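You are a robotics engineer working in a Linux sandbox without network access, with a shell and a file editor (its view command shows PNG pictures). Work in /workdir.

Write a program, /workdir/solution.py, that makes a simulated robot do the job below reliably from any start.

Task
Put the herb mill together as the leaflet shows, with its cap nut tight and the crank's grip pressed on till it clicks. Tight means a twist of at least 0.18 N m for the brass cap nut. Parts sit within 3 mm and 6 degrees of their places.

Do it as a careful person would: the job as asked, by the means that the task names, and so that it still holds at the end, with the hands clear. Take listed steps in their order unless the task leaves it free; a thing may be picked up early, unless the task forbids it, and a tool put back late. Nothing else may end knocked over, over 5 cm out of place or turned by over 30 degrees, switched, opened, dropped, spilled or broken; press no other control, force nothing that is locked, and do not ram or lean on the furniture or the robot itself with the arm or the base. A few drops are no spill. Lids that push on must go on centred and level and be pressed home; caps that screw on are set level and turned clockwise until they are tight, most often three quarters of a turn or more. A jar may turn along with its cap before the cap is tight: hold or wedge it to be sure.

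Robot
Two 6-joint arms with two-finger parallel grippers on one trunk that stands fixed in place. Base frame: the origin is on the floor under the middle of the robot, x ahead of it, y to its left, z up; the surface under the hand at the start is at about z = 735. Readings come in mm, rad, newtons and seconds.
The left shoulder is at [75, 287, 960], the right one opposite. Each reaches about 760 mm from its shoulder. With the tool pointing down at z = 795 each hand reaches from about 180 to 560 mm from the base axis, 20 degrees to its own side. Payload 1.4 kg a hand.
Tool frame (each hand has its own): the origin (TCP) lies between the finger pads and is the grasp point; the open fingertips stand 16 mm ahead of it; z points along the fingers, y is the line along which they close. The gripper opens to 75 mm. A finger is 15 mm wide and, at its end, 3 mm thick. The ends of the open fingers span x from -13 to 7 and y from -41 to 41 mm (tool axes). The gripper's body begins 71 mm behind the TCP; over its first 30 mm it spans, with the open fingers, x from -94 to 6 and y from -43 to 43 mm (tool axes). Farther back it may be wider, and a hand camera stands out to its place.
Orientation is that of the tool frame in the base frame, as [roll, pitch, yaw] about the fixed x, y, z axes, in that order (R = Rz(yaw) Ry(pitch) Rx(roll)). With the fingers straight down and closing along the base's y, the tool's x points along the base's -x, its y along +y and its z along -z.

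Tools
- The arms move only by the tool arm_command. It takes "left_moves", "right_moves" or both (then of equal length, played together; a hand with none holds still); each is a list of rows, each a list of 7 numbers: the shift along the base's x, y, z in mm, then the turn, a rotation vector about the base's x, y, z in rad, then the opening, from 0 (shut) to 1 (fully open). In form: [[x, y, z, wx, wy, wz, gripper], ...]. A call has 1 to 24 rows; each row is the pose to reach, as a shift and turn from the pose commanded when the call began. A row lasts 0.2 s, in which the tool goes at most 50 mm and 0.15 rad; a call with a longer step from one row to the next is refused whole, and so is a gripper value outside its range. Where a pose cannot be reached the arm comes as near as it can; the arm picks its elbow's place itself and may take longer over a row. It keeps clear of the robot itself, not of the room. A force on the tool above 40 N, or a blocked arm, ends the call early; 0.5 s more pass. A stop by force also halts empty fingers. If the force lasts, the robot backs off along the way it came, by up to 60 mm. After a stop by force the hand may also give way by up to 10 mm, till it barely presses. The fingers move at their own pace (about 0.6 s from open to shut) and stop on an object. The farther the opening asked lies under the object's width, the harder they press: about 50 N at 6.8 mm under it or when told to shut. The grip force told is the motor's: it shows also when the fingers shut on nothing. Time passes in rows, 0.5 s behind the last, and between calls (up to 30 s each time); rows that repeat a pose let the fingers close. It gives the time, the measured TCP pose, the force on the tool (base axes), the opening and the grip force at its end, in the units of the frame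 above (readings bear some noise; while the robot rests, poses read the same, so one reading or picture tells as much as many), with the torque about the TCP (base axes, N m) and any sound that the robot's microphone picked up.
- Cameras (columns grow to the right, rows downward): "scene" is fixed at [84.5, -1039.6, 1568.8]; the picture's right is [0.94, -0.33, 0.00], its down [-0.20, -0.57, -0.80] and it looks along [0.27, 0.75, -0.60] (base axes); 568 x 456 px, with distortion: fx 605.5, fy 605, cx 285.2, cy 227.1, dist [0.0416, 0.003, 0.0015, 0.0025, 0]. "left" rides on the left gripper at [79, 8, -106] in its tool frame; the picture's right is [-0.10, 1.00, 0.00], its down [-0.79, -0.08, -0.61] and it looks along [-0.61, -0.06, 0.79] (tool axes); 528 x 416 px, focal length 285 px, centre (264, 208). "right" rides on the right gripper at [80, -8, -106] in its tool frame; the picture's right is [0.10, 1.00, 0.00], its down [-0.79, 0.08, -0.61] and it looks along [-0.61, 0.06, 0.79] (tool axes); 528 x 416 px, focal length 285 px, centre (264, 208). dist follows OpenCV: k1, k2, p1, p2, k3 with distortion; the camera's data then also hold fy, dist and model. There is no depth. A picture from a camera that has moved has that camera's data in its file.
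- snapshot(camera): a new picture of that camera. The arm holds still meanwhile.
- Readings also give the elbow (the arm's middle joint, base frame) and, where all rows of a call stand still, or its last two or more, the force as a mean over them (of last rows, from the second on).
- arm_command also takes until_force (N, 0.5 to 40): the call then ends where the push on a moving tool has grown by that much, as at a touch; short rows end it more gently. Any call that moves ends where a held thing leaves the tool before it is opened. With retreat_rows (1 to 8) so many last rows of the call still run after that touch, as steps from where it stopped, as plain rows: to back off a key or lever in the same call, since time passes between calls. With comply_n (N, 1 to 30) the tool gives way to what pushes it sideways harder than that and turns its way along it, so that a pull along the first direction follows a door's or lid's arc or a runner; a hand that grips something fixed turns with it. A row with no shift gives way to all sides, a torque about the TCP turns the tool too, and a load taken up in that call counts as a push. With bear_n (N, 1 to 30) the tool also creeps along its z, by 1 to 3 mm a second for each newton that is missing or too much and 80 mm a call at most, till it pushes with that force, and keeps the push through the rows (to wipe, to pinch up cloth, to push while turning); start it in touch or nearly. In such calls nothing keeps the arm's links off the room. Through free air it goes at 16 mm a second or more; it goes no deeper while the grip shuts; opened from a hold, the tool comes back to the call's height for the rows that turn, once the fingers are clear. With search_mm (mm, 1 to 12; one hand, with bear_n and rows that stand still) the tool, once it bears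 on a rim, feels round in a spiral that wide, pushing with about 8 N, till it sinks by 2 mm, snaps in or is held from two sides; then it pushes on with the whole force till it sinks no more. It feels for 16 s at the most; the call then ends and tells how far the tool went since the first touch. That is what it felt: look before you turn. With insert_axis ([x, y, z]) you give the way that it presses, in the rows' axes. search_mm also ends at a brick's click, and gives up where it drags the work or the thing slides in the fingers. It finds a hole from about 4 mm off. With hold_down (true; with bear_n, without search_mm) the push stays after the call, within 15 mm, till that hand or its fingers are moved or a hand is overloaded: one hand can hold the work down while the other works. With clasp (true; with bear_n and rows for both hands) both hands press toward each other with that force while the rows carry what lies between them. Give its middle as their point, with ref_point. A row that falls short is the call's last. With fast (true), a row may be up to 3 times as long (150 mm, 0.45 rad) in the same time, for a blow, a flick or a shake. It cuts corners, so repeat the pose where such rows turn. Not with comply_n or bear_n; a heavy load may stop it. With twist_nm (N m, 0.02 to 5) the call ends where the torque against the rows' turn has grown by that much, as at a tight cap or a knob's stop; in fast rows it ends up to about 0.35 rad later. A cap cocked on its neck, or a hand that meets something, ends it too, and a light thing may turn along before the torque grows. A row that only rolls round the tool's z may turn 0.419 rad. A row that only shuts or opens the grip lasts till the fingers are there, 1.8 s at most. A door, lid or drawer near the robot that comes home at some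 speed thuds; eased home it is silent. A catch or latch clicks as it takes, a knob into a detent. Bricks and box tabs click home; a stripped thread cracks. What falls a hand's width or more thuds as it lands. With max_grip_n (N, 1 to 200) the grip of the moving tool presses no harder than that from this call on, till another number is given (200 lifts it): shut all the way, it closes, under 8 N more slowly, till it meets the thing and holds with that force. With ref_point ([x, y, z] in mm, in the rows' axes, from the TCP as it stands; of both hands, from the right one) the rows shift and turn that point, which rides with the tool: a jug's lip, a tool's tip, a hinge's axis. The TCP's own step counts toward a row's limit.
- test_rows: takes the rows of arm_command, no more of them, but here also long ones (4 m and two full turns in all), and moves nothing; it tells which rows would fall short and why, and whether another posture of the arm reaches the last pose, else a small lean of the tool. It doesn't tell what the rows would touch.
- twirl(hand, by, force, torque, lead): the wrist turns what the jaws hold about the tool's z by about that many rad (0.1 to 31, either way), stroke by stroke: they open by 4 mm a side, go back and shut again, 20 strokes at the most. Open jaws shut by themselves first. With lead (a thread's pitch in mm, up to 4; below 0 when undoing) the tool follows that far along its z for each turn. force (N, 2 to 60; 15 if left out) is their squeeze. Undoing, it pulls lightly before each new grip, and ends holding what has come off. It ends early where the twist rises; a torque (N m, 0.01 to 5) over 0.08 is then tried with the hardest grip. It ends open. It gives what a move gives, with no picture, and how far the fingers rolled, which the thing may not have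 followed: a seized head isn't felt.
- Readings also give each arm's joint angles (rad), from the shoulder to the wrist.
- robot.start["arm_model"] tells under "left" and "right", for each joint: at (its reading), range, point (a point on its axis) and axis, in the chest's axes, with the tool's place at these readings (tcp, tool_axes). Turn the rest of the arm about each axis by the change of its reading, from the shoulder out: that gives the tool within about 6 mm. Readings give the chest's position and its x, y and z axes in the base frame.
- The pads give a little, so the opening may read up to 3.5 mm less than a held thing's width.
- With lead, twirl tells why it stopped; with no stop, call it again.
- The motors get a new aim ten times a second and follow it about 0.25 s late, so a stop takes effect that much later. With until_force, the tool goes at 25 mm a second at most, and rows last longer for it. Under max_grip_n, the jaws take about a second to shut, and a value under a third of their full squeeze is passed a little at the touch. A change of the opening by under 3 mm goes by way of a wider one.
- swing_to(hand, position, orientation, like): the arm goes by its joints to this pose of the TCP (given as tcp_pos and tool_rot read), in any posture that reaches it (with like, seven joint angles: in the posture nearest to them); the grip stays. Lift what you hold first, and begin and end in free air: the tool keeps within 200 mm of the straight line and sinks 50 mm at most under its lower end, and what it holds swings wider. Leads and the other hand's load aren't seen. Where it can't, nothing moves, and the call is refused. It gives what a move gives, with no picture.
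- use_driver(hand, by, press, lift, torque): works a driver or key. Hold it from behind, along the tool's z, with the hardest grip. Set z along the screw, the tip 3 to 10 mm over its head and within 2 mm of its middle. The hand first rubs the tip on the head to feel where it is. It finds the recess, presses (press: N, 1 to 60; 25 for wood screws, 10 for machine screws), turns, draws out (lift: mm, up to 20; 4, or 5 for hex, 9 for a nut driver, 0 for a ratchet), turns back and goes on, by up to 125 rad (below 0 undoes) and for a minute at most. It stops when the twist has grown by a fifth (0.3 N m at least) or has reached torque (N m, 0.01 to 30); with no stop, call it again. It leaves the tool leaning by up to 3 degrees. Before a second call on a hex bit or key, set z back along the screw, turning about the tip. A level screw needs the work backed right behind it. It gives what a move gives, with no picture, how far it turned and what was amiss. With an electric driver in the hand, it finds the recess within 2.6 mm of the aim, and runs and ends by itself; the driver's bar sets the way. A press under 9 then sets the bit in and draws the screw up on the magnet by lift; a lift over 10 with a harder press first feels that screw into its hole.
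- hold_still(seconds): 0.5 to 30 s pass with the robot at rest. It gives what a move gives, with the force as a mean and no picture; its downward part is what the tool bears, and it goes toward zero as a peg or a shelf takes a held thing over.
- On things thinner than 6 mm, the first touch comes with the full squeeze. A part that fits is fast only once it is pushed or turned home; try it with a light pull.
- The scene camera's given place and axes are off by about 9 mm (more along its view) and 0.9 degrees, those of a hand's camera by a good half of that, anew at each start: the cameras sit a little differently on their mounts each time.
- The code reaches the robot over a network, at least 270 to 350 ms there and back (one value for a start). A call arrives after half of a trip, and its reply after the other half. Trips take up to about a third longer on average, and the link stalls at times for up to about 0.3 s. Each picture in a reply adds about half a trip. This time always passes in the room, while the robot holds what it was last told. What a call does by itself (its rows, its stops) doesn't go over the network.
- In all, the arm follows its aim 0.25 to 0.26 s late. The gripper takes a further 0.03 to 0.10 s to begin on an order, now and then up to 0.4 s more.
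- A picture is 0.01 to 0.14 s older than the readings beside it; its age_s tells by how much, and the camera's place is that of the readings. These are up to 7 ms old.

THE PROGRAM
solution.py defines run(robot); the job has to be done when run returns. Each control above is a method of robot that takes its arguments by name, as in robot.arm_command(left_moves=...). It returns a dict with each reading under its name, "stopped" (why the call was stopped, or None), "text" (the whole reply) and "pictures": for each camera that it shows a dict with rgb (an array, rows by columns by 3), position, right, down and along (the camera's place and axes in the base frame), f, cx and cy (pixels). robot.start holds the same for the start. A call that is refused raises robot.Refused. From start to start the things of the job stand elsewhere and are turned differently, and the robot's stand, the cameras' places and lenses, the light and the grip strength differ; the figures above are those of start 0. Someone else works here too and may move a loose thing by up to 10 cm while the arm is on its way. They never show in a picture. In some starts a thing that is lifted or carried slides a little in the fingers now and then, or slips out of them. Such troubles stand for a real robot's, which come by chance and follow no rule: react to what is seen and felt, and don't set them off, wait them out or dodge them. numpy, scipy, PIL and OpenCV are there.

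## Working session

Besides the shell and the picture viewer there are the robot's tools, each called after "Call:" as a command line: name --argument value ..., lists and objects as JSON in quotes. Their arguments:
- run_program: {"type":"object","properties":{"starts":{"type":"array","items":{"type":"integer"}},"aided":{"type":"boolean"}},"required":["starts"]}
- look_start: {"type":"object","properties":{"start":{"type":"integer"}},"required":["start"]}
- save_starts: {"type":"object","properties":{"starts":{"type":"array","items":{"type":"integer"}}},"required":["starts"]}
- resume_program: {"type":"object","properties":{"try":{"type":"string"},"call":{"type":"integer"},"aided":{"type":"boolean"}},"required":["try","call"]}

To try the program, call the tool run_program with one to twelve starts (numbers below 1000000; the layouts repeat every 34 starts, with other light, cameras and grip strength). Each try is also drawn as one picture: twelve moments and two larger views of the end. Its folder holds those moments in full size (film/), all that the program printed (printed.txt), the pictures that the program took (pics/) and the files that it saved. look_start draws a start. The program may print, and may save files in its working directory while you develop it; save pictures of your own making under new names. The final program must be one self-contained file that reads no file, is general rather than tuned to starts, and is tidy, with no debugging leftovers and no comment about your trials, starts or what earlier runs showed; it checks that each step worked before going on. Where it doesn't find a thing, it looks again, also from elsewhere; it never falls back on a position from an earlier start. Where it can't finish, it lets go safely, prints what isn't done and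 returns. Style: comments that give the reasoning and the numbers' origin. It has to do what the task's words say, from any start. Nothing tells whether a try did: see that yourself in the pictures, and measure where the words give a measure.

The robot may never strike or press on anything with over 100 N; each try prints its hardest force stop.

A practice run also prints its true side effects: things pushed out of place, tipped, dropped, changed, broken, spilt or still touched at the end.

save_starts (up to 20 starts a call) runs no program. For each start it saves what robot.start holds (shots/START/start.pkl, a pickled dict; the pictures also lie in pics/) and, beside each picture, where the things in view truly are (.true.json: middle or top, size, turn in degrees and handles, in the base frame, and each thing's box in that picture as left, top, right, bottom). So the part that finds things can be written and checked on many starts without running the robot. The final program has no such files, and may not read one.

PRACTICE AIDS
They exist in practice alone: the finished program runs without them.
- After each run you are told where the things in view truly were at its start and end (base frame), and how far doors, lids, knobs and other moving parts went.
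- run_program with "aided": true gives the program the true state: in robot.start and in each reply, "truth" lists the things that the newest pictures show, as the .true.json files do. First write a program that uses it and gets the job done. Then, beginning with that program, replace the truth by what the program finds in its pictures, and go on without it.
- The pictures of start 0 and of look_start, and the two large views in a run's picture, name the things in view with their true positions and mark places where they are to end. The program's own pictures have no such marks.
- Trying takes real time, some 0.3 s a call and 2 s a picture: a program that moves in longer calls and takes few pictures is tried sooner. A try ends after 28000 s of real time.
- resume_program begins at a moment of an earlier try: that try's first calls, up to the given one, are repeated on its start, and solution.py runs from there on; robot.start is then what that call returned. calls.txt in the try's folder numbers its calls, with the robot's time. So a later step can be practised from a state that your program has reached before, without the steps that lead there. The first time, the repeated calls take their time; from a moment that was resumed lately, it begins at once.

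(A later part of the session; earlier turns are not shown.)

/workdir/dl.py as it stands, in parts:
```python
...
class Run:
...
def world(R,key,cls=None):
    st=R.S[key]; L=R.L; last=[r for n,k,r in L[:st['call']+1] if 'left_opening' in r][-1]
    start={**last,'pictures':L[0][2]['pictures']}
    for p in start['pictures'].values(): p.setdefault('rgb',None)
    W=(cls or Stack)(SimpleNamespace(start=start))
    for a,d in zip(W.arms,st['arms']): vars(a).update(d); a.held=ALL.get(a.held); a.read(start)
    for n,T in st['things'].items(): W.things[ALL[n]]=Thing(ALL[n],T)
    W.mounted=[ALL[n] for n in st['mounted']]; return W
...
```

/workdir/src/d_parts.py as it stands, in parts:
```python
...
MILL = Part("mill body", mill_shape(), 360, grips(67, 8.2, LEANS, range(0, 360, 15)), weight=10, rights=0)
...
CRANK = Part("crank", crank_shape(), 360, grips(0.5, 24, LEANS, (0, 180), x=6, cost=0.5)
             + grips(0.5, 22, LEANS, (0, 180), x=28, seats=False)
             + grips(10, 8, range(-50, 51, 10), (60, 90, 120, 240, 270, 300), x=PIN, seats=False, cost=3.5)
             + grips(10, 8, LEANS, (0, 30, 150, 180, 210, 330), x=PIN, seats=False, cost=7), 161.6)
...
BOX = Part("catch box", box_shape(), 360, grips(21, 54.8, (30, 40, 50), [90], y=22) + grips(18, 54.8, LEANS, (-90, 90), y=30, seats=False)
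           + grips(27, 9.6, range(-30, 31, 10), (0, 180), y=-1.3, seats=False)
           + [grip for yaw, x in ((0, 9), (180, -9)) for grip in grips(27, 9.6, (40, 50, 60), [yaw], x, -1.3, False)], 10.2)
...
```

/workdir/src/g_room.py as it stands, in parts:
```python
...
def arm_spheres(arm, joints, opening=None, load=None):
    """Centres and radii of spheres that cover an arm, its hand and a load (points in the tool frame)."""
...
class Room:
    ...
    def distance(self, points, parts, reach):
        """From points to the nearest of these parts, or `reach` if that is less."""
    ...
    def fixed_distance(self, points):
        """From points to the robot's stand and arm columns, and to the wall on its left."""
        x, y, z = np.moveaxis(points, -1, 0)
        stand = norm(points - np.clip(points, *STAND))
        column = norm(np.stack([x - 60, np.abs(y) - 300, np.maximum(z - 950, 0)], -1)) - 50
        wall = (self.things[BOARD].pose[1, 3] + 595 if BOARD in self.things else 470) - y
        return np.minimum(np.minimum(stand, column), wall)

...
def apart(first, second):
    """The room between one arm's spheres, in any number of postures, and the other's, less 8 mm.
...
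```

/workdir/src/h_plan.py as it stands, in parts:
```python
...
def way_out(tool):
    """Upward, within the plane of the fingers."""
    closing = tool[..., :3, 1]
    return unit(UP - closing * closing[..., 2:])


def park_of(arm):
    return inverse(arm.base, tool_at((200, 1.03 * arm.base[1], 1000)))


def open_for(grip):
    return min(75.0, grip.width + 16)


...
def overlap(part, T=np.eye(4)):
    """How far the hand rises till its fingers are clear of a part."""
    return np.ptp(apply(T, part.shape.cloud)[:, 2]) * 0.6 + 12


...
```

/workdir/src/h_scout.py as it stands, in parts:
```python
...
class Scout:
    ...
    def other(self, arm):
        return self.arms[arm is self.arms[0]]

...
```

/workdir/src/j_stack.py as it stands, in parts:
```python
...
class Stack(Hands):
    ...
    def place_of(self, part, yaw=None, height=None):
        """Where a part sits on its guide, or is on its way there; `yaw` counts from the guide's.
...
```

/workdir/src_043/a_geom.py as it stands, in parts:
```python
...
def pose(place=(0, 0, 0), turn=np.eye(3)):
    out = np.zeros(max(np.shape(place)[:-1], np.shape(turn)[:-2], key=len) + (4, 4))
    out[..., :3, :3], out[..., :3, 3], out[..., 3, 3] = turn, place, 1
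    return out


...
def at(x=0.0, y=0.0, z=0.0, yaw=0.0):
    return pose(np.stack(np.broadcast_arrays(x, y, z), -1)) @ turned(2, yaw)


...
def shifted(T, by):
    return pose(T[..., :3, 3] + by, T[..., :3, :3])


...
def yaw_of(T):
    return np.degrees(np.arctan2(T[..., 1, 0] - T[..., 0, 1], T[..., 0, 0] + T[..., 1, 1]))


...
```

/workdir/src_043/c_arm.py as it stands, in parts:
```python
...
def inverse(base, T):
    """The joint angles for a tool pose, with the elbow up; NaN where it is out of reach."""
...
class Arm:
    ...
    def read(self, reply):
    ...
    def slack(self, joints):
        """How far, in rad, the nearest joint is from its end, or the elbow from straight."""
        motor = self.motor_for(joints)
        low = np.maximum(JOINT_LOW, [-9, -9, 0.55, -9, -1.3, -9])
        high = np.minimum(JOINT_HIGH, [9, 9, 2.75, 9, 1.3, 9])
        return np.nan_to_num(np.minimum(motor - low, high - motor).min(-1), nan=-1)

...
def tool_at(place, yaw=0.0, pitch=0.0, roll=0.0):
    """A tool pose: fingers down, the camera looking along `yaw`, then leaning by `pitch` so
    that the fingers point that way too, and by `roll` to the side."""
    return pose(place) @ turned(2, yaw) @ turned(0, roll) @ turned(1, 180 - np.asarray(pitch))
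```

```bash
cd /workdir && export OPENBLAS_NUM_THREADS=1; sed -n '/^def world/,$p' dl.py; cat >> dl.py <<'E'
def why(W,arm,J,opening=None,load=None):
    c,r=arm_spheres(arm,J,opening,load); o=W.other(arm)
    d={p.name[-5:]:round(float((W.room.distance(c,[p],80)-r).min()),1) for p in W.things}
    d['fixed']=round(float((W.room.fixed_distance(c)-r).min()),1); d['table']=round(float((c[:,2]-735-r).min()),1); d['other']=round(float(apart((c,r),arm_spheres(o,park_of(o)))),1)
    return {k:v for k,v in d.items() if v<4}
def holds_why(W,P,T=None,least=-0.1):
    T=W.things[P].pose if T is None else T
    for a in W.arms:
      for sp in P.spins:
        for k,g in enumerate(P.grips):
            t=T@sp@g.tool; J=inverse(a.base,np.array([t,shifted(t,overlap(P,T)*way_out(t)),t@at(z=-70)])); s=a.slack(J)
            if s[0]>least: print(a.hand[0],k,g.lean,g.width,'slack',s.round(2),[why(W,a,j,o) if not np.isnan(j).any() else None for j,o in zip(J,[open_for(g)]*2+[75])])
E
cat > /tmp/a.py <<'E'
exec(open('/workdir/dl.py').read())
np.set_printoptions(precision=2,suppress=True,linewidth=200)
R=Run('runs/044_start38'); W=world(R,'tightening the cap nut',Job); wk,h=W.arms
print(W.things[MILL].pose[:3,3],yaw_of(W.things[MILL].pose))
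cages = W.place_of(CRANK, None, CRANK.seat) @ tool_at((45, 0, -8.5), 180, np.arange(60, 91, 5)) @ at(-5.1, 0, -16.3)
for c in cages:
    J=inverse(h.base,np.array([c,c@at(z=-45)])); print(J[0],h.slack(J),[why(W,h,j,36) for j in J if not np.isnan(j).any()])
R=Run('runs/044_start40'); W=world(R,'putting the catch box in place',Job); print(W.things[BOX].middle,yaw_of(W.things[BOX].pose))
holds_why(W,BOX,least=0.0)
E
python3 /tmp/a.py
```

```text
def world(R,key,cls=None):
    st=R.S[key]; L=R.L; last=[r for n,k,r in L[:st['call']+1] if 'left_opening' in r][-1]
    start={**last,'pictures':L[0][2]['pictures']}
    for p in start['pictures'].values(): p.setdefault('rgb',None)
    W=(cls or Stack)(SimpleNamespace(start=start))
    for a,d in zip(W.arms,st['arms']): vars(a).update(d); a.held=ALL.get(a.held); a.read(start)
    for n,T in st['things'].items(): W.things[ALL[n]]=Thing(ALL[n],T)
    W.mounted=[ALL[n] for n in st['mounted']]; return W
def say(*a): print(*a)
def note(*a): pass
np.set_printoptions(precision=1, suppress=True, linewidth=200)
[387.31 126.47 745.98] -145.6366923594271
[ 1.1   0.33  2.05 -0.2   0.49  0.32] [0.7  0.61] [{}, {}]
[ 1.11  0.32  2.13 -0.37  0.53  0.29] [0.61 0.51] [{}, {}]
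[ 1.13  0.34  2.21 -0.56  0.57  0.24] [0.54 0.42] [{}, {'fixed': -0.1}]
[ 1.14  0.37  2.28 -0.76  0.6   0.19] [0.47 0.34] [{}, {'fixed': -6.8}]
[ 1.16  0.42  2.33 -0.97  0.63  0.14] [0.41 0.27] [{}, {'fixed': -4.2}]
[ 1.17  0.49  2.37 -1.18  0.65  0.08] [0.33 0.23] [{}, {'fixed': 0.0}]
[ 1.18  0.58  2.39 -1.4   0.66  0.01] [0.12 0.03] [{}, {}]
[222.11  -4.04 765.34] -61.10365792580219
l 0 30 54.8 slack [0.26 0.26 0.16] [{'fixed': -30.0}, {'fixed': -17.0}, {'fixed': -2.0}]
l 1 40 54.8 slack [ 0.14  0.14 -0.01] [{'h box': 3.0, 'fixed': -30.0}, {'fixed': -30.0}, {'fixed': -23.1}]
l 3 -30 54.8 slack [0.78 0.68 0.52] [{'h box': 0.8, 'fixed': -52.0}, {'fixed': -17.2}, {'fixed': -7.9}]
l 4 -20 54.8 slack [0.83 0.74 0.6 ] [{'h box': 0.8, 'fixed': -37.9}, {'fixed': -13.6}, {'fixed': -2.0}]
l 5 -10 54.8 slack [0.74 0.74 0.65] [{'h box': 0.8, 'fixed': -25.6}, {'fixed': -5.0}, {'fixed': -2.0}]
l 6 0 54.8 slack [0.65 0.65 0.65] [{'h box': 2.7, 'fixed': -14.0}, {'fixed': -5.0}, {}]
l 7 10 54.8 slack [0.56 0.56 0.52] [{'fixed': -5.5}, {'fixed': -2.0}, {}]
l 8 20 54.8 slack [0.47 0.47 0.39] [{'fixed': -5.0}, {}, {'crank': -4.4, ' grip': -6.2}]
l 9 30 54.8 slack [0.36 0.36 0.24] [{'fixed': -0.0}, {}, {'crank': -4.6, ' grip': 2.0}]
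l 10 40 54.8 slack [0.23 0.23 0.08] [{}, {}, {'opper': -11.8, 'r lid': -9.9, ' grip': 3.2}]
l 11 50 54.8 slack [ 0.07  0.07 -0.11] [{' body': -2.8, 'crank': 2.7, ' grip': 3.4}, {'crank': 2.3}, {'opper': -2.8, ' body': -4.9, 'crank': -16.0, ' grip': -26.5}]
l 12 -30 54.8 slack [0.79 0.68 0.52] [{'opper': -24.6, 'r lid': -25.0, 'crank': -16.9, ' grip': -7.3}, {'opper': -6.9, 'r lid': -6.1, 'crank': -23.8, ' grip': -22.9}, {'crank': -19.7, ' burr': -8.3, 'p nut': -10.4, 'pacer': -1.1, ' grip': -30.4}]
l 13 -20 54.8 slack [0.76 0.74 0.6 ] [{'opper': -2.1, 'r lid': 3.6, 'crank': -25.8, ' grip': -22.8}, {'crank': -25.6, ' grip': -31.6}, {'crank': -4.9, ' grip': -15.0}]
l 14 -10 54.8 slack [0.67 0.67 0.65] [{'crank': -16.5, ' grip': -19.5}, {'crank': -3.9, ' grip': -12.2}, {}]
l 15 0 54.8 slack [0.58 0.58 0.58] [{'fixed': 1.1}, {}, {}]
l 16 10 54.8 slack [0.49 0.49 0.46] [{'fixed': -14.6}, {}, {}]
l 17 20 54.8 slack [0.4  0.4  0.32] [{'fixed': -30.0}, {'fixed': 2.0}, {'fixed': 3.1}]
l 18 30 54.8 slack [0.29 0.29 0.18] [{'fixed': -30.0}, {'fixed': -20.1}, {'fixed': -2.0}]
l 19 40 54.8 slack [0.16 0.16 0.02] [{'fixed': -30.0}, {'fixed': -30.0}, {'fixed': -26.1}]
l 20 50 54.8 slack [ 0.01  0.01 -0.17] [{'h box': 1.7, 'fixed': -30.0}, {'fixed': -30.0}, {'fixed': -30.0}]
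l 22 -20 9.6 slack [ 0.28  0.18 -0.02] [{'h box': 0.8, 'fixed': 0.6}, {}, {}]
l 23 -10 9.6 slack [0.54 0.44 0.29] [{'h box': 0.4, 'fixed': -4.6}, {}, {'fixed': 1.3}]
l 24 0 9.6 slack [0.8  0.69 0.57] [{'h box': -0.6, 'fixed': -8.0}, {'fixed': 3.2}, {'fixed': 0.0}]
l 25 10 9.6 slack [0.78 0.83 0.83] [{'h box': -0.1, 'fixed': -8.6}, {'fixed': -0.1}, {'fixed': 0.0}]
l 26 20 9.6 slack [0.57 0.62 0.57] [{'h box': -0.4, 'fixed': -25.9}, {'fixed': -2.0}, {'fixed': 0.0}]
l 27 30 9.6 slack [0.37 0.42 0.33] [{'h box': -0.6, 'fixed': -30.0}, {'fixed': -12.3}, {'fixed': -2.0}]
l 35 40 9.6 slack [0.22 0.26 0.12] [{'h box': 3.7, 'fixed': -30.0}, {'fixed': -30.0}, {'fixed': -18.9}]
l 36 50 9.6 slack [ 0.05  0.08 -0.11] [{'h box': 3.8, 'fixed': -30.0}, {'fixed': -30.0}, {'fixed': -30.0}]
r 0 30 54.8 slack [0.38 0.43 0.38] [{'fixed': -30.0}, {'fixed': -17.0}, {'fixed': -2.0}]
r 1 40 54.8 slack [0.24 0.28 0.21] [{'h box': 3.0, 'fixed': -30.0}, {'fixed': -30.0}, {'fixed': -23.1}]
r 2 50 54.8 slack [0.11 0.14 0.05] [{'h box': 1.1, 'fixed': -30.0}, {'fixed': -30.0}, {'fixed': -30.0}]
r 12 -30 54.8 slack [ 0.19  0.1  -0.17] [{'opper': -24.6, 'r lid': -25.0, 'crank': -16.9, ' grip': -26.8}, {'opper': -6.9, 'r lid': -6.1, 'crank': -23.8, ' grip': -22.9}, {'crank': -19.7, ' burr': -8.3, 'p nut': -10.4, 'pacer': -1.1, ' grip': -30.4}]
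r 13 -20 54.8 slack [0.43 0.33 0.16] [{'opper': -2.1, 'r lid': 3.6, 'crank': -25.8, ' grip': -22.8}, {'crank': -25.6, ' grip': -31.6}, {'crank': -4.9, ' grip': -15.0}]
r 14 -10 54.8 slack [0.66 0.56 0.42] [{'crank': -16.5, ' grip': -19.5}, {'crank': -3.9, ' grip': -12.2}, {}]
r 15 0 54.8 slack [0.89 0.77 0.65] [{'fixed': 1.1}, {}, {}]
r 16 10 54.8 slack [0.75 0.79 0.81] [{'fixed': -14.6}, {}, {}]
r 17 20 54.8 slack [0.57 0.62 0.59] [{'fixed': -30.0}, {'fixed': 2.0}, {'fixed': 3.1}]
r 18 30 54.8 slack [0.41 0.45 0.4 ] [{'fixed': -30.0}, {'fixed': -20.1}, {'fixed': -2.0}]
r 19 40 54.8 slack [0.26 0.3  0.22] [{'fixed': -30.0}, {'fixed': -30.0}, {'fixed': -26.1}]
r 20 50 54.8 slack [0.13 0.15 0.06] [{'h box': 1.7, 'fixed': -30.0}, {'fixed': -30.0}, {'fixed': -30.0}]
r 21 -30 9.6 slack [0.26 0.26 0.39] [{'h box': -0.1}, {}, {}]
r 22 -20 9.6 slack [0.19 0.19 0.28] [{'h box': 0.8, 'fixed': 0.6}, {}, {}]
r 23 -10 9.6 slack [0.11 0.11 0.15] [{'h box': 0.4, 'fixed': -4.6}, {}, {'fixed': 1.3}]
r 24 0 9.6 slack [0.02 0.02 0.02] [{'h box': -0.6, 'fixed': -8.0}, {'fixed': 3.2}, {'fixed': 0.0}]
r 28 -30 9.6 slack [0.44 0.34 0.17] [{'h box': -0.1, 'fixed': -44.8}, {'fixed': -14.0}, {'fixed': -5.0}]
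r 29 -20 9.6 slack [0.62 0.51 0.36] [{'h box': 0.8, 'fixed': -29.5}, {'fixed': -5.6}, {'fixed': -2.0}]
r 30 -10 9.6 slack [0.78 0.66 0.53] [{'h box': 0.4, 'fixed': -17.4}, {'fixed': -5.0}, {'fixed': 0.0}]
r 31 0 9.6 slack [0.76 0.81 0.68] [{'h box': -0.6, 'fixed': -8.5}, {'fixed': -2.0}, {'fixed': 0.0}]
r 32 10 9.6 slack [0.63 0.69 0.72] [{'h box': -0.1, 'fixed': -6.0}, {'fixed': -2.0}, {'fixed': 0.0}]
r 33 20 9.6 slack [0.52 0.58 0.6 ] [{'h box': -0.4, 'fixed': -5.0}, {'fixed': -1.6}, {'fixed': 1.3}]
r 34 30 9.6 slack [0.43 0.48 0.49] [{'h box': -0.6, 'fixed': -5.0}, {'fixed': 2.5}, {}]
r 38 40 9.6 slack [0.36 0.4  0.41] [{'h box': 3.7, 'fixed': -5.0}, {'fixed': 3.6}, {}]
r 39 50 9.6 slack [0.29 0.33 0.36] [{'h box': 3.8, 'fixed': -2.6}, {}, {}]
r 40 60 9.6 slack [0.24 0.27 0.25] [{'board': -6.9, 'fixed': 2.9, 'table': 2.4}, {}, {}]
```

```bash
cd /workdir; ls; wc -l src/*.py; cat mk.py ed.py
```

```text
aims.py
cal.pkl
cal2.pkl
cal3.pkl
d1.py
d2.py
d3.py
d4.py
d5.py
dev_head.py
dfit.py
dl.py
dv.py
e1.py
e10.py
e10f.py
e11.py
e12.py
e13.py
e14.py
e15.py
e16.py
e17.py
e18.py
e19.py
e2.py
e3.py
e4.py
e5.py
e6.py
e7.py
e8.py
e9.py
e_head.py
e_setup.py
ed.py
f1.py
f2.py
fake.py
fk2.py
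fs.py
kin.py
lag.py
last.sh
lib0.py
log.sh
m2.py
m3.py
m4.py
m5.py
m_mill.py
mk.py
mkset.py
mos.py
mv.py
n1.py
n2.py
n3.py
pics
q1.py
q2.py
q3.py
q4.py
q5.py
q6.py
q7.py
q8.py
refit.py
rp.py
runs
sets
sh.py
shots
sl.py
solution.py
src
src_042
src_043
start0
t1.py
t10.py
t11.py
t12.py
t2.py
t3.py
t4.py
t5.py
t6.py
t7.py
t8.py
t9.py
tab.py
tr.py
v
z1.py
z2.py
   117 src/a_geom.py
   181 src/b_shape.py
   278 src/c_arm.py
   151 src/d_parts.py
   194 src/e_view.py
    90 src/f_calib.py
   154 src/g_room.py
   222 src/g_sight.py
   142 src/h_plan.py
   179 src/h_scout.py
   180 src/i_hands.py
   305 src/j_stack.py
   270 src/k_nut.py
   162 src/m_job.py
    23 src/z_run.py
  2648 total
import sys,glob,pickle,base64
src=''.join(open(f).read() for f in sorted(glob.glob('/workdir/src/*.py')))+open('/workdir/dev_head.py').read()
st='STATE = None\n'
if len(sys.argv)>2:
    d=sorted(glob.glob(sys.argv[2]))[-1]; S=pickle.load(open(d+'/notes.pkl','rb'))[1][sys.argv[3]]; L=pickle.load(open(d+'/log.pkl','rb'))
    last=[r for n,k,r in L[:S['call']+1] if 'left_opening' in r][-1]
    S['start']={**last,'pictures':{h:{k:v for k,v in p.items() if k!='rgb'} for h,p in L[0][2]['pictures'].items()}}
    S['call']+=S.get('offset',0)
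    st=f'import base64\nSTATE = pickle.loads(base64.b64decode({base64.b64encode(pickle.dumps(S))!r}))\n'; print(d,'call',S['call'])
open('/workdir/solution.py','w').write(src+st+open(sys.argv[1]).read())
compile(open('/workdir/solution.py').read(),'s','exec')
def sub(f,a,b):
    f='/workdir/src/'+f+'.py' if not f.endswith('.py') else f
    s=open(f).read(); assert s.count(a)==1,(f,s.count(a),a[:60]); open(f,'w').write(s.replace(a,b))
def between(f,a,z,b):
    f='/workdir/src/'+f+'.py' if not f.endswith('.py') else f
    s=open(f).read(); assert s.count(a)==1,(f,s.count(a),a[:60]); i=s.index(a); j=s.index(z,i) if z else len(s); open(f,'w').write(s[:i]+b+s[j:])
```

```bash
cd /workdir; cat src/k_nut.py
```

```text
# ---------------------------------------------------------------------------
# The last steps: crank, nut, grip and box.
# ---------------------------------------------------------------------------

NUT_GRASP = next(grip.tool for grip in NUT.grips if grip.lean == 0)


class Fitter(Stack):
    def on_shaft(self, arm, grasp, yaws, height):
        """Joint angles for a grasp on the shaft's top; yaws count from the mill's."""
        mill = self.things[MILL].pose
        top = apply(self.things[CONE].pose, (NUT.seat - CONE.seat) * UP)
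        axis = shifted(mill, (top - apply(mill, NUT.seat * UP)) * [1, 1, 0])
        return inverse(arm.base, axis @ at(z=height + 0 * np.asarray(yaws), yaw=yaws) @ grasp)

    def square_up(self):
        """Turns the shaft so that its square is in line with the mill. Fingers that shut on the
        square turn it parallel to themselves unless it stands over 28 degrees askew; then
        they stay 9.5 mm apart instead of 7, and it is within 22 degrees of a line 40 degrees on."""
        arm = self.arms[0]
        self.park(self.arms[1])
        grasp, yaws, height = tool_at((0, 0, 16.3)), np.arange(0, 360, 90), CRANK.seat + 3
        yaw = yaws[np.nanargmin(np.abs(self.on_shaft(arm, grasp, yaws + 20, height)[:, 5]))]
        arm.grip = 28 / 75
        self.go(arm, self.on_shaft(arm, grasp, yaw, 190))
        for turn in (0, 40, 0, 0, 40, 0):
            self.measure([arm])
            arm.poise(forward(arm.base, self.on_shaft(arm, grasp, yaw + turn, height)), PADS, 8)
            self.measure([arm])
            arm.touch_down(forward(arm.base, self.on_shaft(arm, grasp, yaw + turn, height)), PADS)
            arm.set_grip(0, max_grip_n=200)
            say("square", turn, arm.opening)
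            parallel = 5.5 < arm.opening < 8.2
            if parallel and turn:
                arm.follow(self.on_shaft(arm, grasp, span(yaw + turn, yaw, 8)[1:], height + 0.5), 20, free=False)
            arm.set_grip(28)
            if parallel and not turn:
                cone, off = self.things[CONE], yaw_of(inv(self.things[CONE].pose) @ arm.tool @ inv(grasp))
                cone.pose = cone.pose @ turned(2, off - yaw)
                return arm.line(shifted(arm.tool, 30 * UP), 10)
        raise Trouble("the shaft's square can't be turned into line")

    def put_crank(self):
        self.square_up()
        arm, goal = self.bring(CRANK)
        arms = self.approach(arm, goal)
        self.thread(arms, goal)
        off = yaw_of(inv(self.things[MILL].pose) @ self.things[CRANK].pose)
        if abs(off) > 2:
            arm.follow(self.on_shaft(arm, inv(arm.hold), span(off, 0, 8)[1:], CRANK.seat), 12, free=False)
            self.things[CONE].pose = self.things[CONE].pose @ turned(2, -off)
        self.leave(arms)

    def plan_strokes(self, grasp):
        """The right hand's pose with its fingers to both sides of the crank's end, and the yaws
        between which the left hand can then turn the nut."""
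        worker, holder = self.arms
        yaws = np.arange(0, 360, 10)
        postures = self.on_shaft(worker, grasp, yaws, NUT.seat + 3)
        free = (worker.slack(postures) > 0.05) & (worker.slack(self.on_shaft(worker, grasp, yaws, STEPS[NUT].hover)) > 0.02)
        # The lower corner of the fingertips lies beside the crank as it droops.
        cages = self.place_of(CRANK, None, CRANK.seat) @ tool_at((45, 0, -8.5), 180, np.arange(60, 91, 5)) @ at(-5.1, 0, -16.3)
        best = (3, None)
        for cage in cages[np.isfinite(pose_costs(self.room, holder, [cages, cages @ at(z=-45)], 36, self.mounted))]:
            clear = free.copy()
            clear[free] = apart(arm_spheres(worker, postures[free], 40), arm_spheres(holder, inverse(holder.base, cage), 36)) > 5
            runs = np.cumprod([np.roll(clear, -n) for n in range(15)], 0).sum(0) - 1
            scores = runs - np.abs(np.nan_to_num(postures[(np.arange(36) + runs // 2) % 36, 5])) / 4
            last = scores.argmax()
            best = max(best, (scores[last], (cage, yaws[last] + 10 * runs[last], yaws[last])), key=lambda found: found[0])
        if best[1] is None:
            raise Trouble("no hand can hold the crank while the nut is turned")
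        return best[1]

    def stroke(self, grasp, first, last, pace, **stop):
        """One clockwise turn of the nut between two yaws, with the crank held so that the shaft can't
        follow, and the way back. Both hands open between strokes, so that nothing stays strained.
        Gives how far the fingers went, and the twist at the end."""
        worker, holder = self.arms
        holder.set_grip(0, max_grip_n=200)
        worker.set_grip(0, max_grip_n=200)
        if not (23 < worker.opening < 29 and 14 < holder.opening < 24):
            raise Trouble("the fingers have not got the nut and the crank")
        worker.follow(self.on_shaft(worker, grasp, span(first, last, 8)[1:], self.floor_of(NUT) - 0.5), pace, free=False, **stop)
        now = last + (yaw_of(inv(self.things[MILL].pose) @ worker.tool @ inv(grasp)) - last + 20) % 360 - 20
        twist = worker.reply[worker.hand + "_moment"][2]
        self.unscrewed = max(0, self.unscrewed - (first - now) / 360 * PITCH)
        say("stroke", int(first - now), self.unscrewed, twist, worker.opening, holder.opening)
        worker.set_grip(40)
        holder.set_grip(36)
        if worker.adrift:
            worker.resync()
        worker.follow(self.on_shaft(worker, grasp, span(now - 1, first, 8)[1:], self.floor_of(NUT)), 48)
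        return first - now, twist

    def tighten(self):
        worker, holder = self.arms
        grasp = NUT_GRASP
        _, first, last = self.plan_strokes(grasp)
        self.park(holder)
        worker.grip, holder.grip = 40 / 75, 36 / 75
        self.go(worker, self.on_shaft(worker, grasp, first, STEPS[NUT].hover))
        self.measure([worker])
        cage, first, last = self.plan_strokes(grasp)
        worker.line(forward(worker.base, self.on_shaft(worker, grasp, first, STEPS[NUT].hover)))
        self.go(holder, inverse(holder.base, cage @ at(z=-45)))
        view = self.stack_view(holder, False)
        cage = holder.tool @ inv(view.tool) @ cage
        say("holder off by", gap(holder.tool, view.tool) * D6, first - last)
        holder.line(cage @ at(z=-5), 8)
        holder.line(cage, 4)
        worker.line(forward(worker.base, self.on_shaft(worker, grasp, first, self.floor_of(NUT))), 5)
        stalls, spare = 0, 3 * 360
        while stalls < 2 and spare > 0:
            self.measure([worker])
            turn, _ = self.stroke(grasp, first, last, 48, twist_nm=0.35)
            stalls = stalls + 1 if turn < 35 else 0
            spare -= turn * (self.unscrewed == 0)
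        # The twist is read to about 0.15 N m only. So the fingers go on till they slip on the
        # nut, which with their full squeeze takes well over the 0.18 N m asked for.
        twists = [self.stroke(grasp, first, first - 40, 14)[1] for _ in range(3)]
        worker.line(shifted(worker.tool, 30 * UP), 10)
        holder.line(holder.tool @ at(z=-45), 10)
        left, self.unscrewed = self.unscrewed, 0
        self.things[CRANK].pose = self.place_of(CRANK)
        self.things[NUT].pose = self.place_of(NUT)
        self.measure([worker, holder])
        say("tight?", twists, left, self.shares, self.miss_of(CRANK), true_miss(NUT), true_miss(CRANK))
        short = self.sits([worker, holder], NUT)
        if short > 2 or np.median(twists) < 0.25:
            self.unscrewed = min(max(short, 0), THREAD)
            raise Trouble("the cap nut is not tight")

    def put_grip(self):
        arm, goal = self.bring(GRIP)
        arms = self.approach(arm, goal)
        self.thread(arms, goal)
        self.snapped |= arm.clicked
        self.leave(arms)

    def snap_grip(self):
        """Squeezes the grip onto its pin, with one finger on its top and one under the crank. Pushing
        harder from above would lever the shaft out of the mill."""
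        say("snapped?", self.snapped)
        if self.snapped:
            return
        # The pads' middle lies 1 mm low, so that the upper finger touches first.
        turn, dip, roll = lattice(range(-90, 91, 15), (80, 90), (-90, 90)).T
        grasps = tool_at((PIN, 0, 20), 180 + turn, dip) @ turned(2, roll) @ pose(-PADS)
        tools = self.things[CRANK].pose @ grasps
        costs = np.array([pose_costs(self.room, arm, [tools, tools @ at(z=-55)], 75, self.mounted) for arm in self.arms])
        costs += np.abs(turn) / 45 + (90 - dip) / 5
        side, best = np.unravel_index(costs.argmin(), costs.shape)
        if np.isinf(costs.min()):
            raise Trouble("no hand can reach the grip from the side")
        arm = self.arms[side]
        self.park(self.other(arm))
        arm.grip, arm.clicked = 1.0, False
        self.go(arm, inverse(arm.base, tools[best] @ at(z=-55)))
        for back in (20, 0):
            self.measure([arm])
            arm.line(self.things[CRANK].pose @ grasps[best] @ at(z=-back), 5)
        arm.set_grip(0, max_grip_n=200)
        say("squeezed", arm.hand, turn[best], dip[best], roll[best], arm.opening, arm.clicked, true_miss(GRIP), true_miss(NUT))
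        # Home, crank and grip are 42 mm high together; fingers that stand a little askew read 2 mm more.
        self.snapped = arm.clicked or 38 < arm.opening < 44.6
        arm.set_grip(75)
        arm.line(arm.tool @ at(z=-55), 8)
        if not self.snapped:
            raise Trouble("the grip does not click")

    def straighten(self):
        """Tightening has pushed the crank round by some degrees, and pressing on the grip has levered
        the shaft toward it. The left hand takes the nut and sets both right. It draws the shaft past
        upright, since the crank's weight brings it back by the lid's play in the hopper."""
        arm, yaws = self.arms[0], np.arange(0, 360, 10)
        postures = self.on_shaft(arm, NUT_GRASP, yaws, STEPS[NUT].hover)
        yaw = yaws[np.nanargmin(np.abs(postures[:, 5]) + 9 * (arm.slack(postures) < 0.05))]
        self.park(self.arms[1])
        arm.grip = 44 / 75
        self.go(arm, self.on_shaft(arm, NUT_GRASP, yaw, STEPS[NUT].hover))
        arms = self.watch(arm, self.things[NUT].middle, [arm.joints, self.on_shaft(arm, NUT_GRASP, yaw, NUT.seat)])
        self.measure(arms)
        for past in (2.5, 4, 5.5, None):
            self.measure(arms)
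            crank = inv(self.things[MILL].pose) @ self.things[CRANK].pose
            say("straight?", crank[:2, 3], yaw_of(crank), self.shares, true_miss(NUT), true_miss(CRANK))
            if not past or (past > 2.5 and norm(crank[:2, 3]) < 2 and abs(yaw_of(crank)) < 1.8):
                return
            arm.line(forward(arm.base, self.on_shaft(arm, NUT_GRASP, yaw, NUT.seat)), 5)
            arm.set_grip(0, max_grip_n=200)
            before = arm.tool
            if 23 < arm.opening < 29:
                way = -past * unit(crank[:3, 3] * [1, 1, 0] + [2, 0, 0]) * np.clip(norm(crank[:2, 3]) / 2, 0.5, 1)
                arm.line(self.things[MILL].pose @ at(*way[:2], NUT.seat, yaw - yaw_of(crank)) @ NUT_GRASP, 2, free=False)
            turn = turned(2, np.degrees(gap(arm.tool, before)[5]))
            arm.ease()
            arm.set_grip(44)
            arm.line(shifted(arm.tool, 26 * UP), 10)
            self.things[CONE].pose = self.place_of(CONE) @ turn
            self.things[CRANK].pose = self.things[MILL].pose @ at(z=CRANK.seat, yaw=yaw_of(crank)) @ turn
            for part in (LID, SPACER, NUT, GRIP):
                self.things[part].pose = self.place_of(part)

    def put_box(self):
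        """Slides the box into the opening. It has only 1.4 mm of play to each side, so it goes in askew:
        one corner first, then sideways against the post by that corner, and then straight."""
        def nose(x, y, z, yaw, pitch=3):
            return self.things[MILL].pose @ at(side * x, y - 49.6, BOX.seat + z, side * yaw) @ turned(0, -pitch) @ at(y=-82.2)
        self.drawn, side = BOX_OUT, -1
        allowed = np.array([grip.seats for grip in BOX.grips]) & (np.arange(2) == 0)[:, None, None]
        arm, _ = self.fetch(BOX, [nose(0, 82.2 - BOX_OUT + 8, 0, 0, 0)], 8, allowed)
        arms = self.approach(arm, lambda height: nose(-3.3, -17, height - BOX.seat, 9))
        for _ in range(4):
            for place in ((-3.3, -14, 9, 9), (-3.3, -13, -2, 9), (-3.3, 2, -2, 9), (5.5, 3, -2, 9), (3.5, 14, -2, 5)):
                arm.line(nose(*place) @ inv(arm.hold), 2.5, free=place[2] > 0)
                if not 0 < place[1] < 10:
                    self.measure(arms)
                    say("box", place, apply(inv(self.things[MILL].pose) @ self.things[BOX].pose, (0, 82.2, 0)) - [0, -49.6, BOX.seat], self.miss_of(BOX)[3:], self.shares, true_miss(BOX))
            # With its other corner caught on the post, the nose's middle would be at most 3 mm in.
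            if self.miss_of(BOX)[1] > BOX_OUT - 82.2 + 6:
                arm.line(nose(0, 82.2 - BOX_OUT + 3, -1, 0, 1.5) @ inv(arm.hold), 2.5, free=False)
                self.measure(arms)
                return self.leave(arms)
            arm.line(nose(0, -17, 1, 5) @ inv(arm.hold), 4, free=False)
            side = -side
        raise Trouble("the catch box does not enter its opening")

    def push_box(self):
        """Pushes the box home by its knob, with the shut fingers, leaning away from the stack."""
        arm, box = self.arms[0], self.things[BOX]
        yaw, lean, roll = lattice(range(0, 181, 30), range(0, 51, 10), range(-50, 51, 10)).T
        tips = tool_at((0, -28, 18), yaw, lean, roll) @ at(1.7, 0, -16.3)
        out, home = self.drawn + 20, self.place_of(BOX, 0) @ at(y=self.drawn)
        box.pose = home @ at(y=20)
        costs = [pose_costs(self.room, arm, [home @ at(y=y) @ tips], 0, (MILL, BOX)) + (lean + np.abs(roll) + np.abs(yaw - 90) / 3) / 120
                 for y in (-out, 10)]
        box.pose = self.place_of(BOX, 0)
        # If no one lean suits both ends of the way, the hand leans over as it pushes.
        cost = costs[0][:, None] + costs[1] + cdist(*[np.c_[yaw, lean, roll]] * 2) / 12
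        first, last = np.unravel_index(cost.argmin(), cost.shape)
        say("push", cost.min(), [(int(yaw[k]), int(lean[k]), int(roll[k])) for k in (first, last)])
        if np.isinf(cost.min()):
            raise Trouble("the hand can't reach the box's knob")

        def push_to(y, pace):
            leaning = np.clip((out + y) / (out + 10), 0, 1) * gap(tips[last], tips[first])
            arm.line(home @ at(y=y) @ nudged(tips[first], leaning), pace, free=False)
            return apply(inv(home) @ arm.tool, (-1.7, 0, 16.3))[1] + 28
        arm.grip = 0.0
        self.go(arm, inverse(arm.base, home @ at(y=-out) @ tips[first]))
        # Half out, the box hangs askew and jams under a finger that holds it so. So it is pushed in
        # strokes and let go in between. Aimed 10 mm too far, the soft arm pushes with about 5 N;
        # the box is home when the finger stays that far behind.
        reached = 15 - out
        for _ in range(10):
            aim = min(reached + 18, max(reached + 12, 10), 26)
            reached = push_to(aim, 4)
            say("pushed", aim, reached, arm.force)
            if aim >= 10 and (aim - reached > 8 or aim == 26):
                break
            push_to(reached - 6, 6)
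        push_to(-20, 8)
        self.drawn, box.pose = 0.0, home
        short = self.sits(self.overlook(BOX), BOX)
        if short > 2.5:
            self.drawn = min(short, BOX_OUT)
            raise Trouble("the catch box is not all the way in")
```

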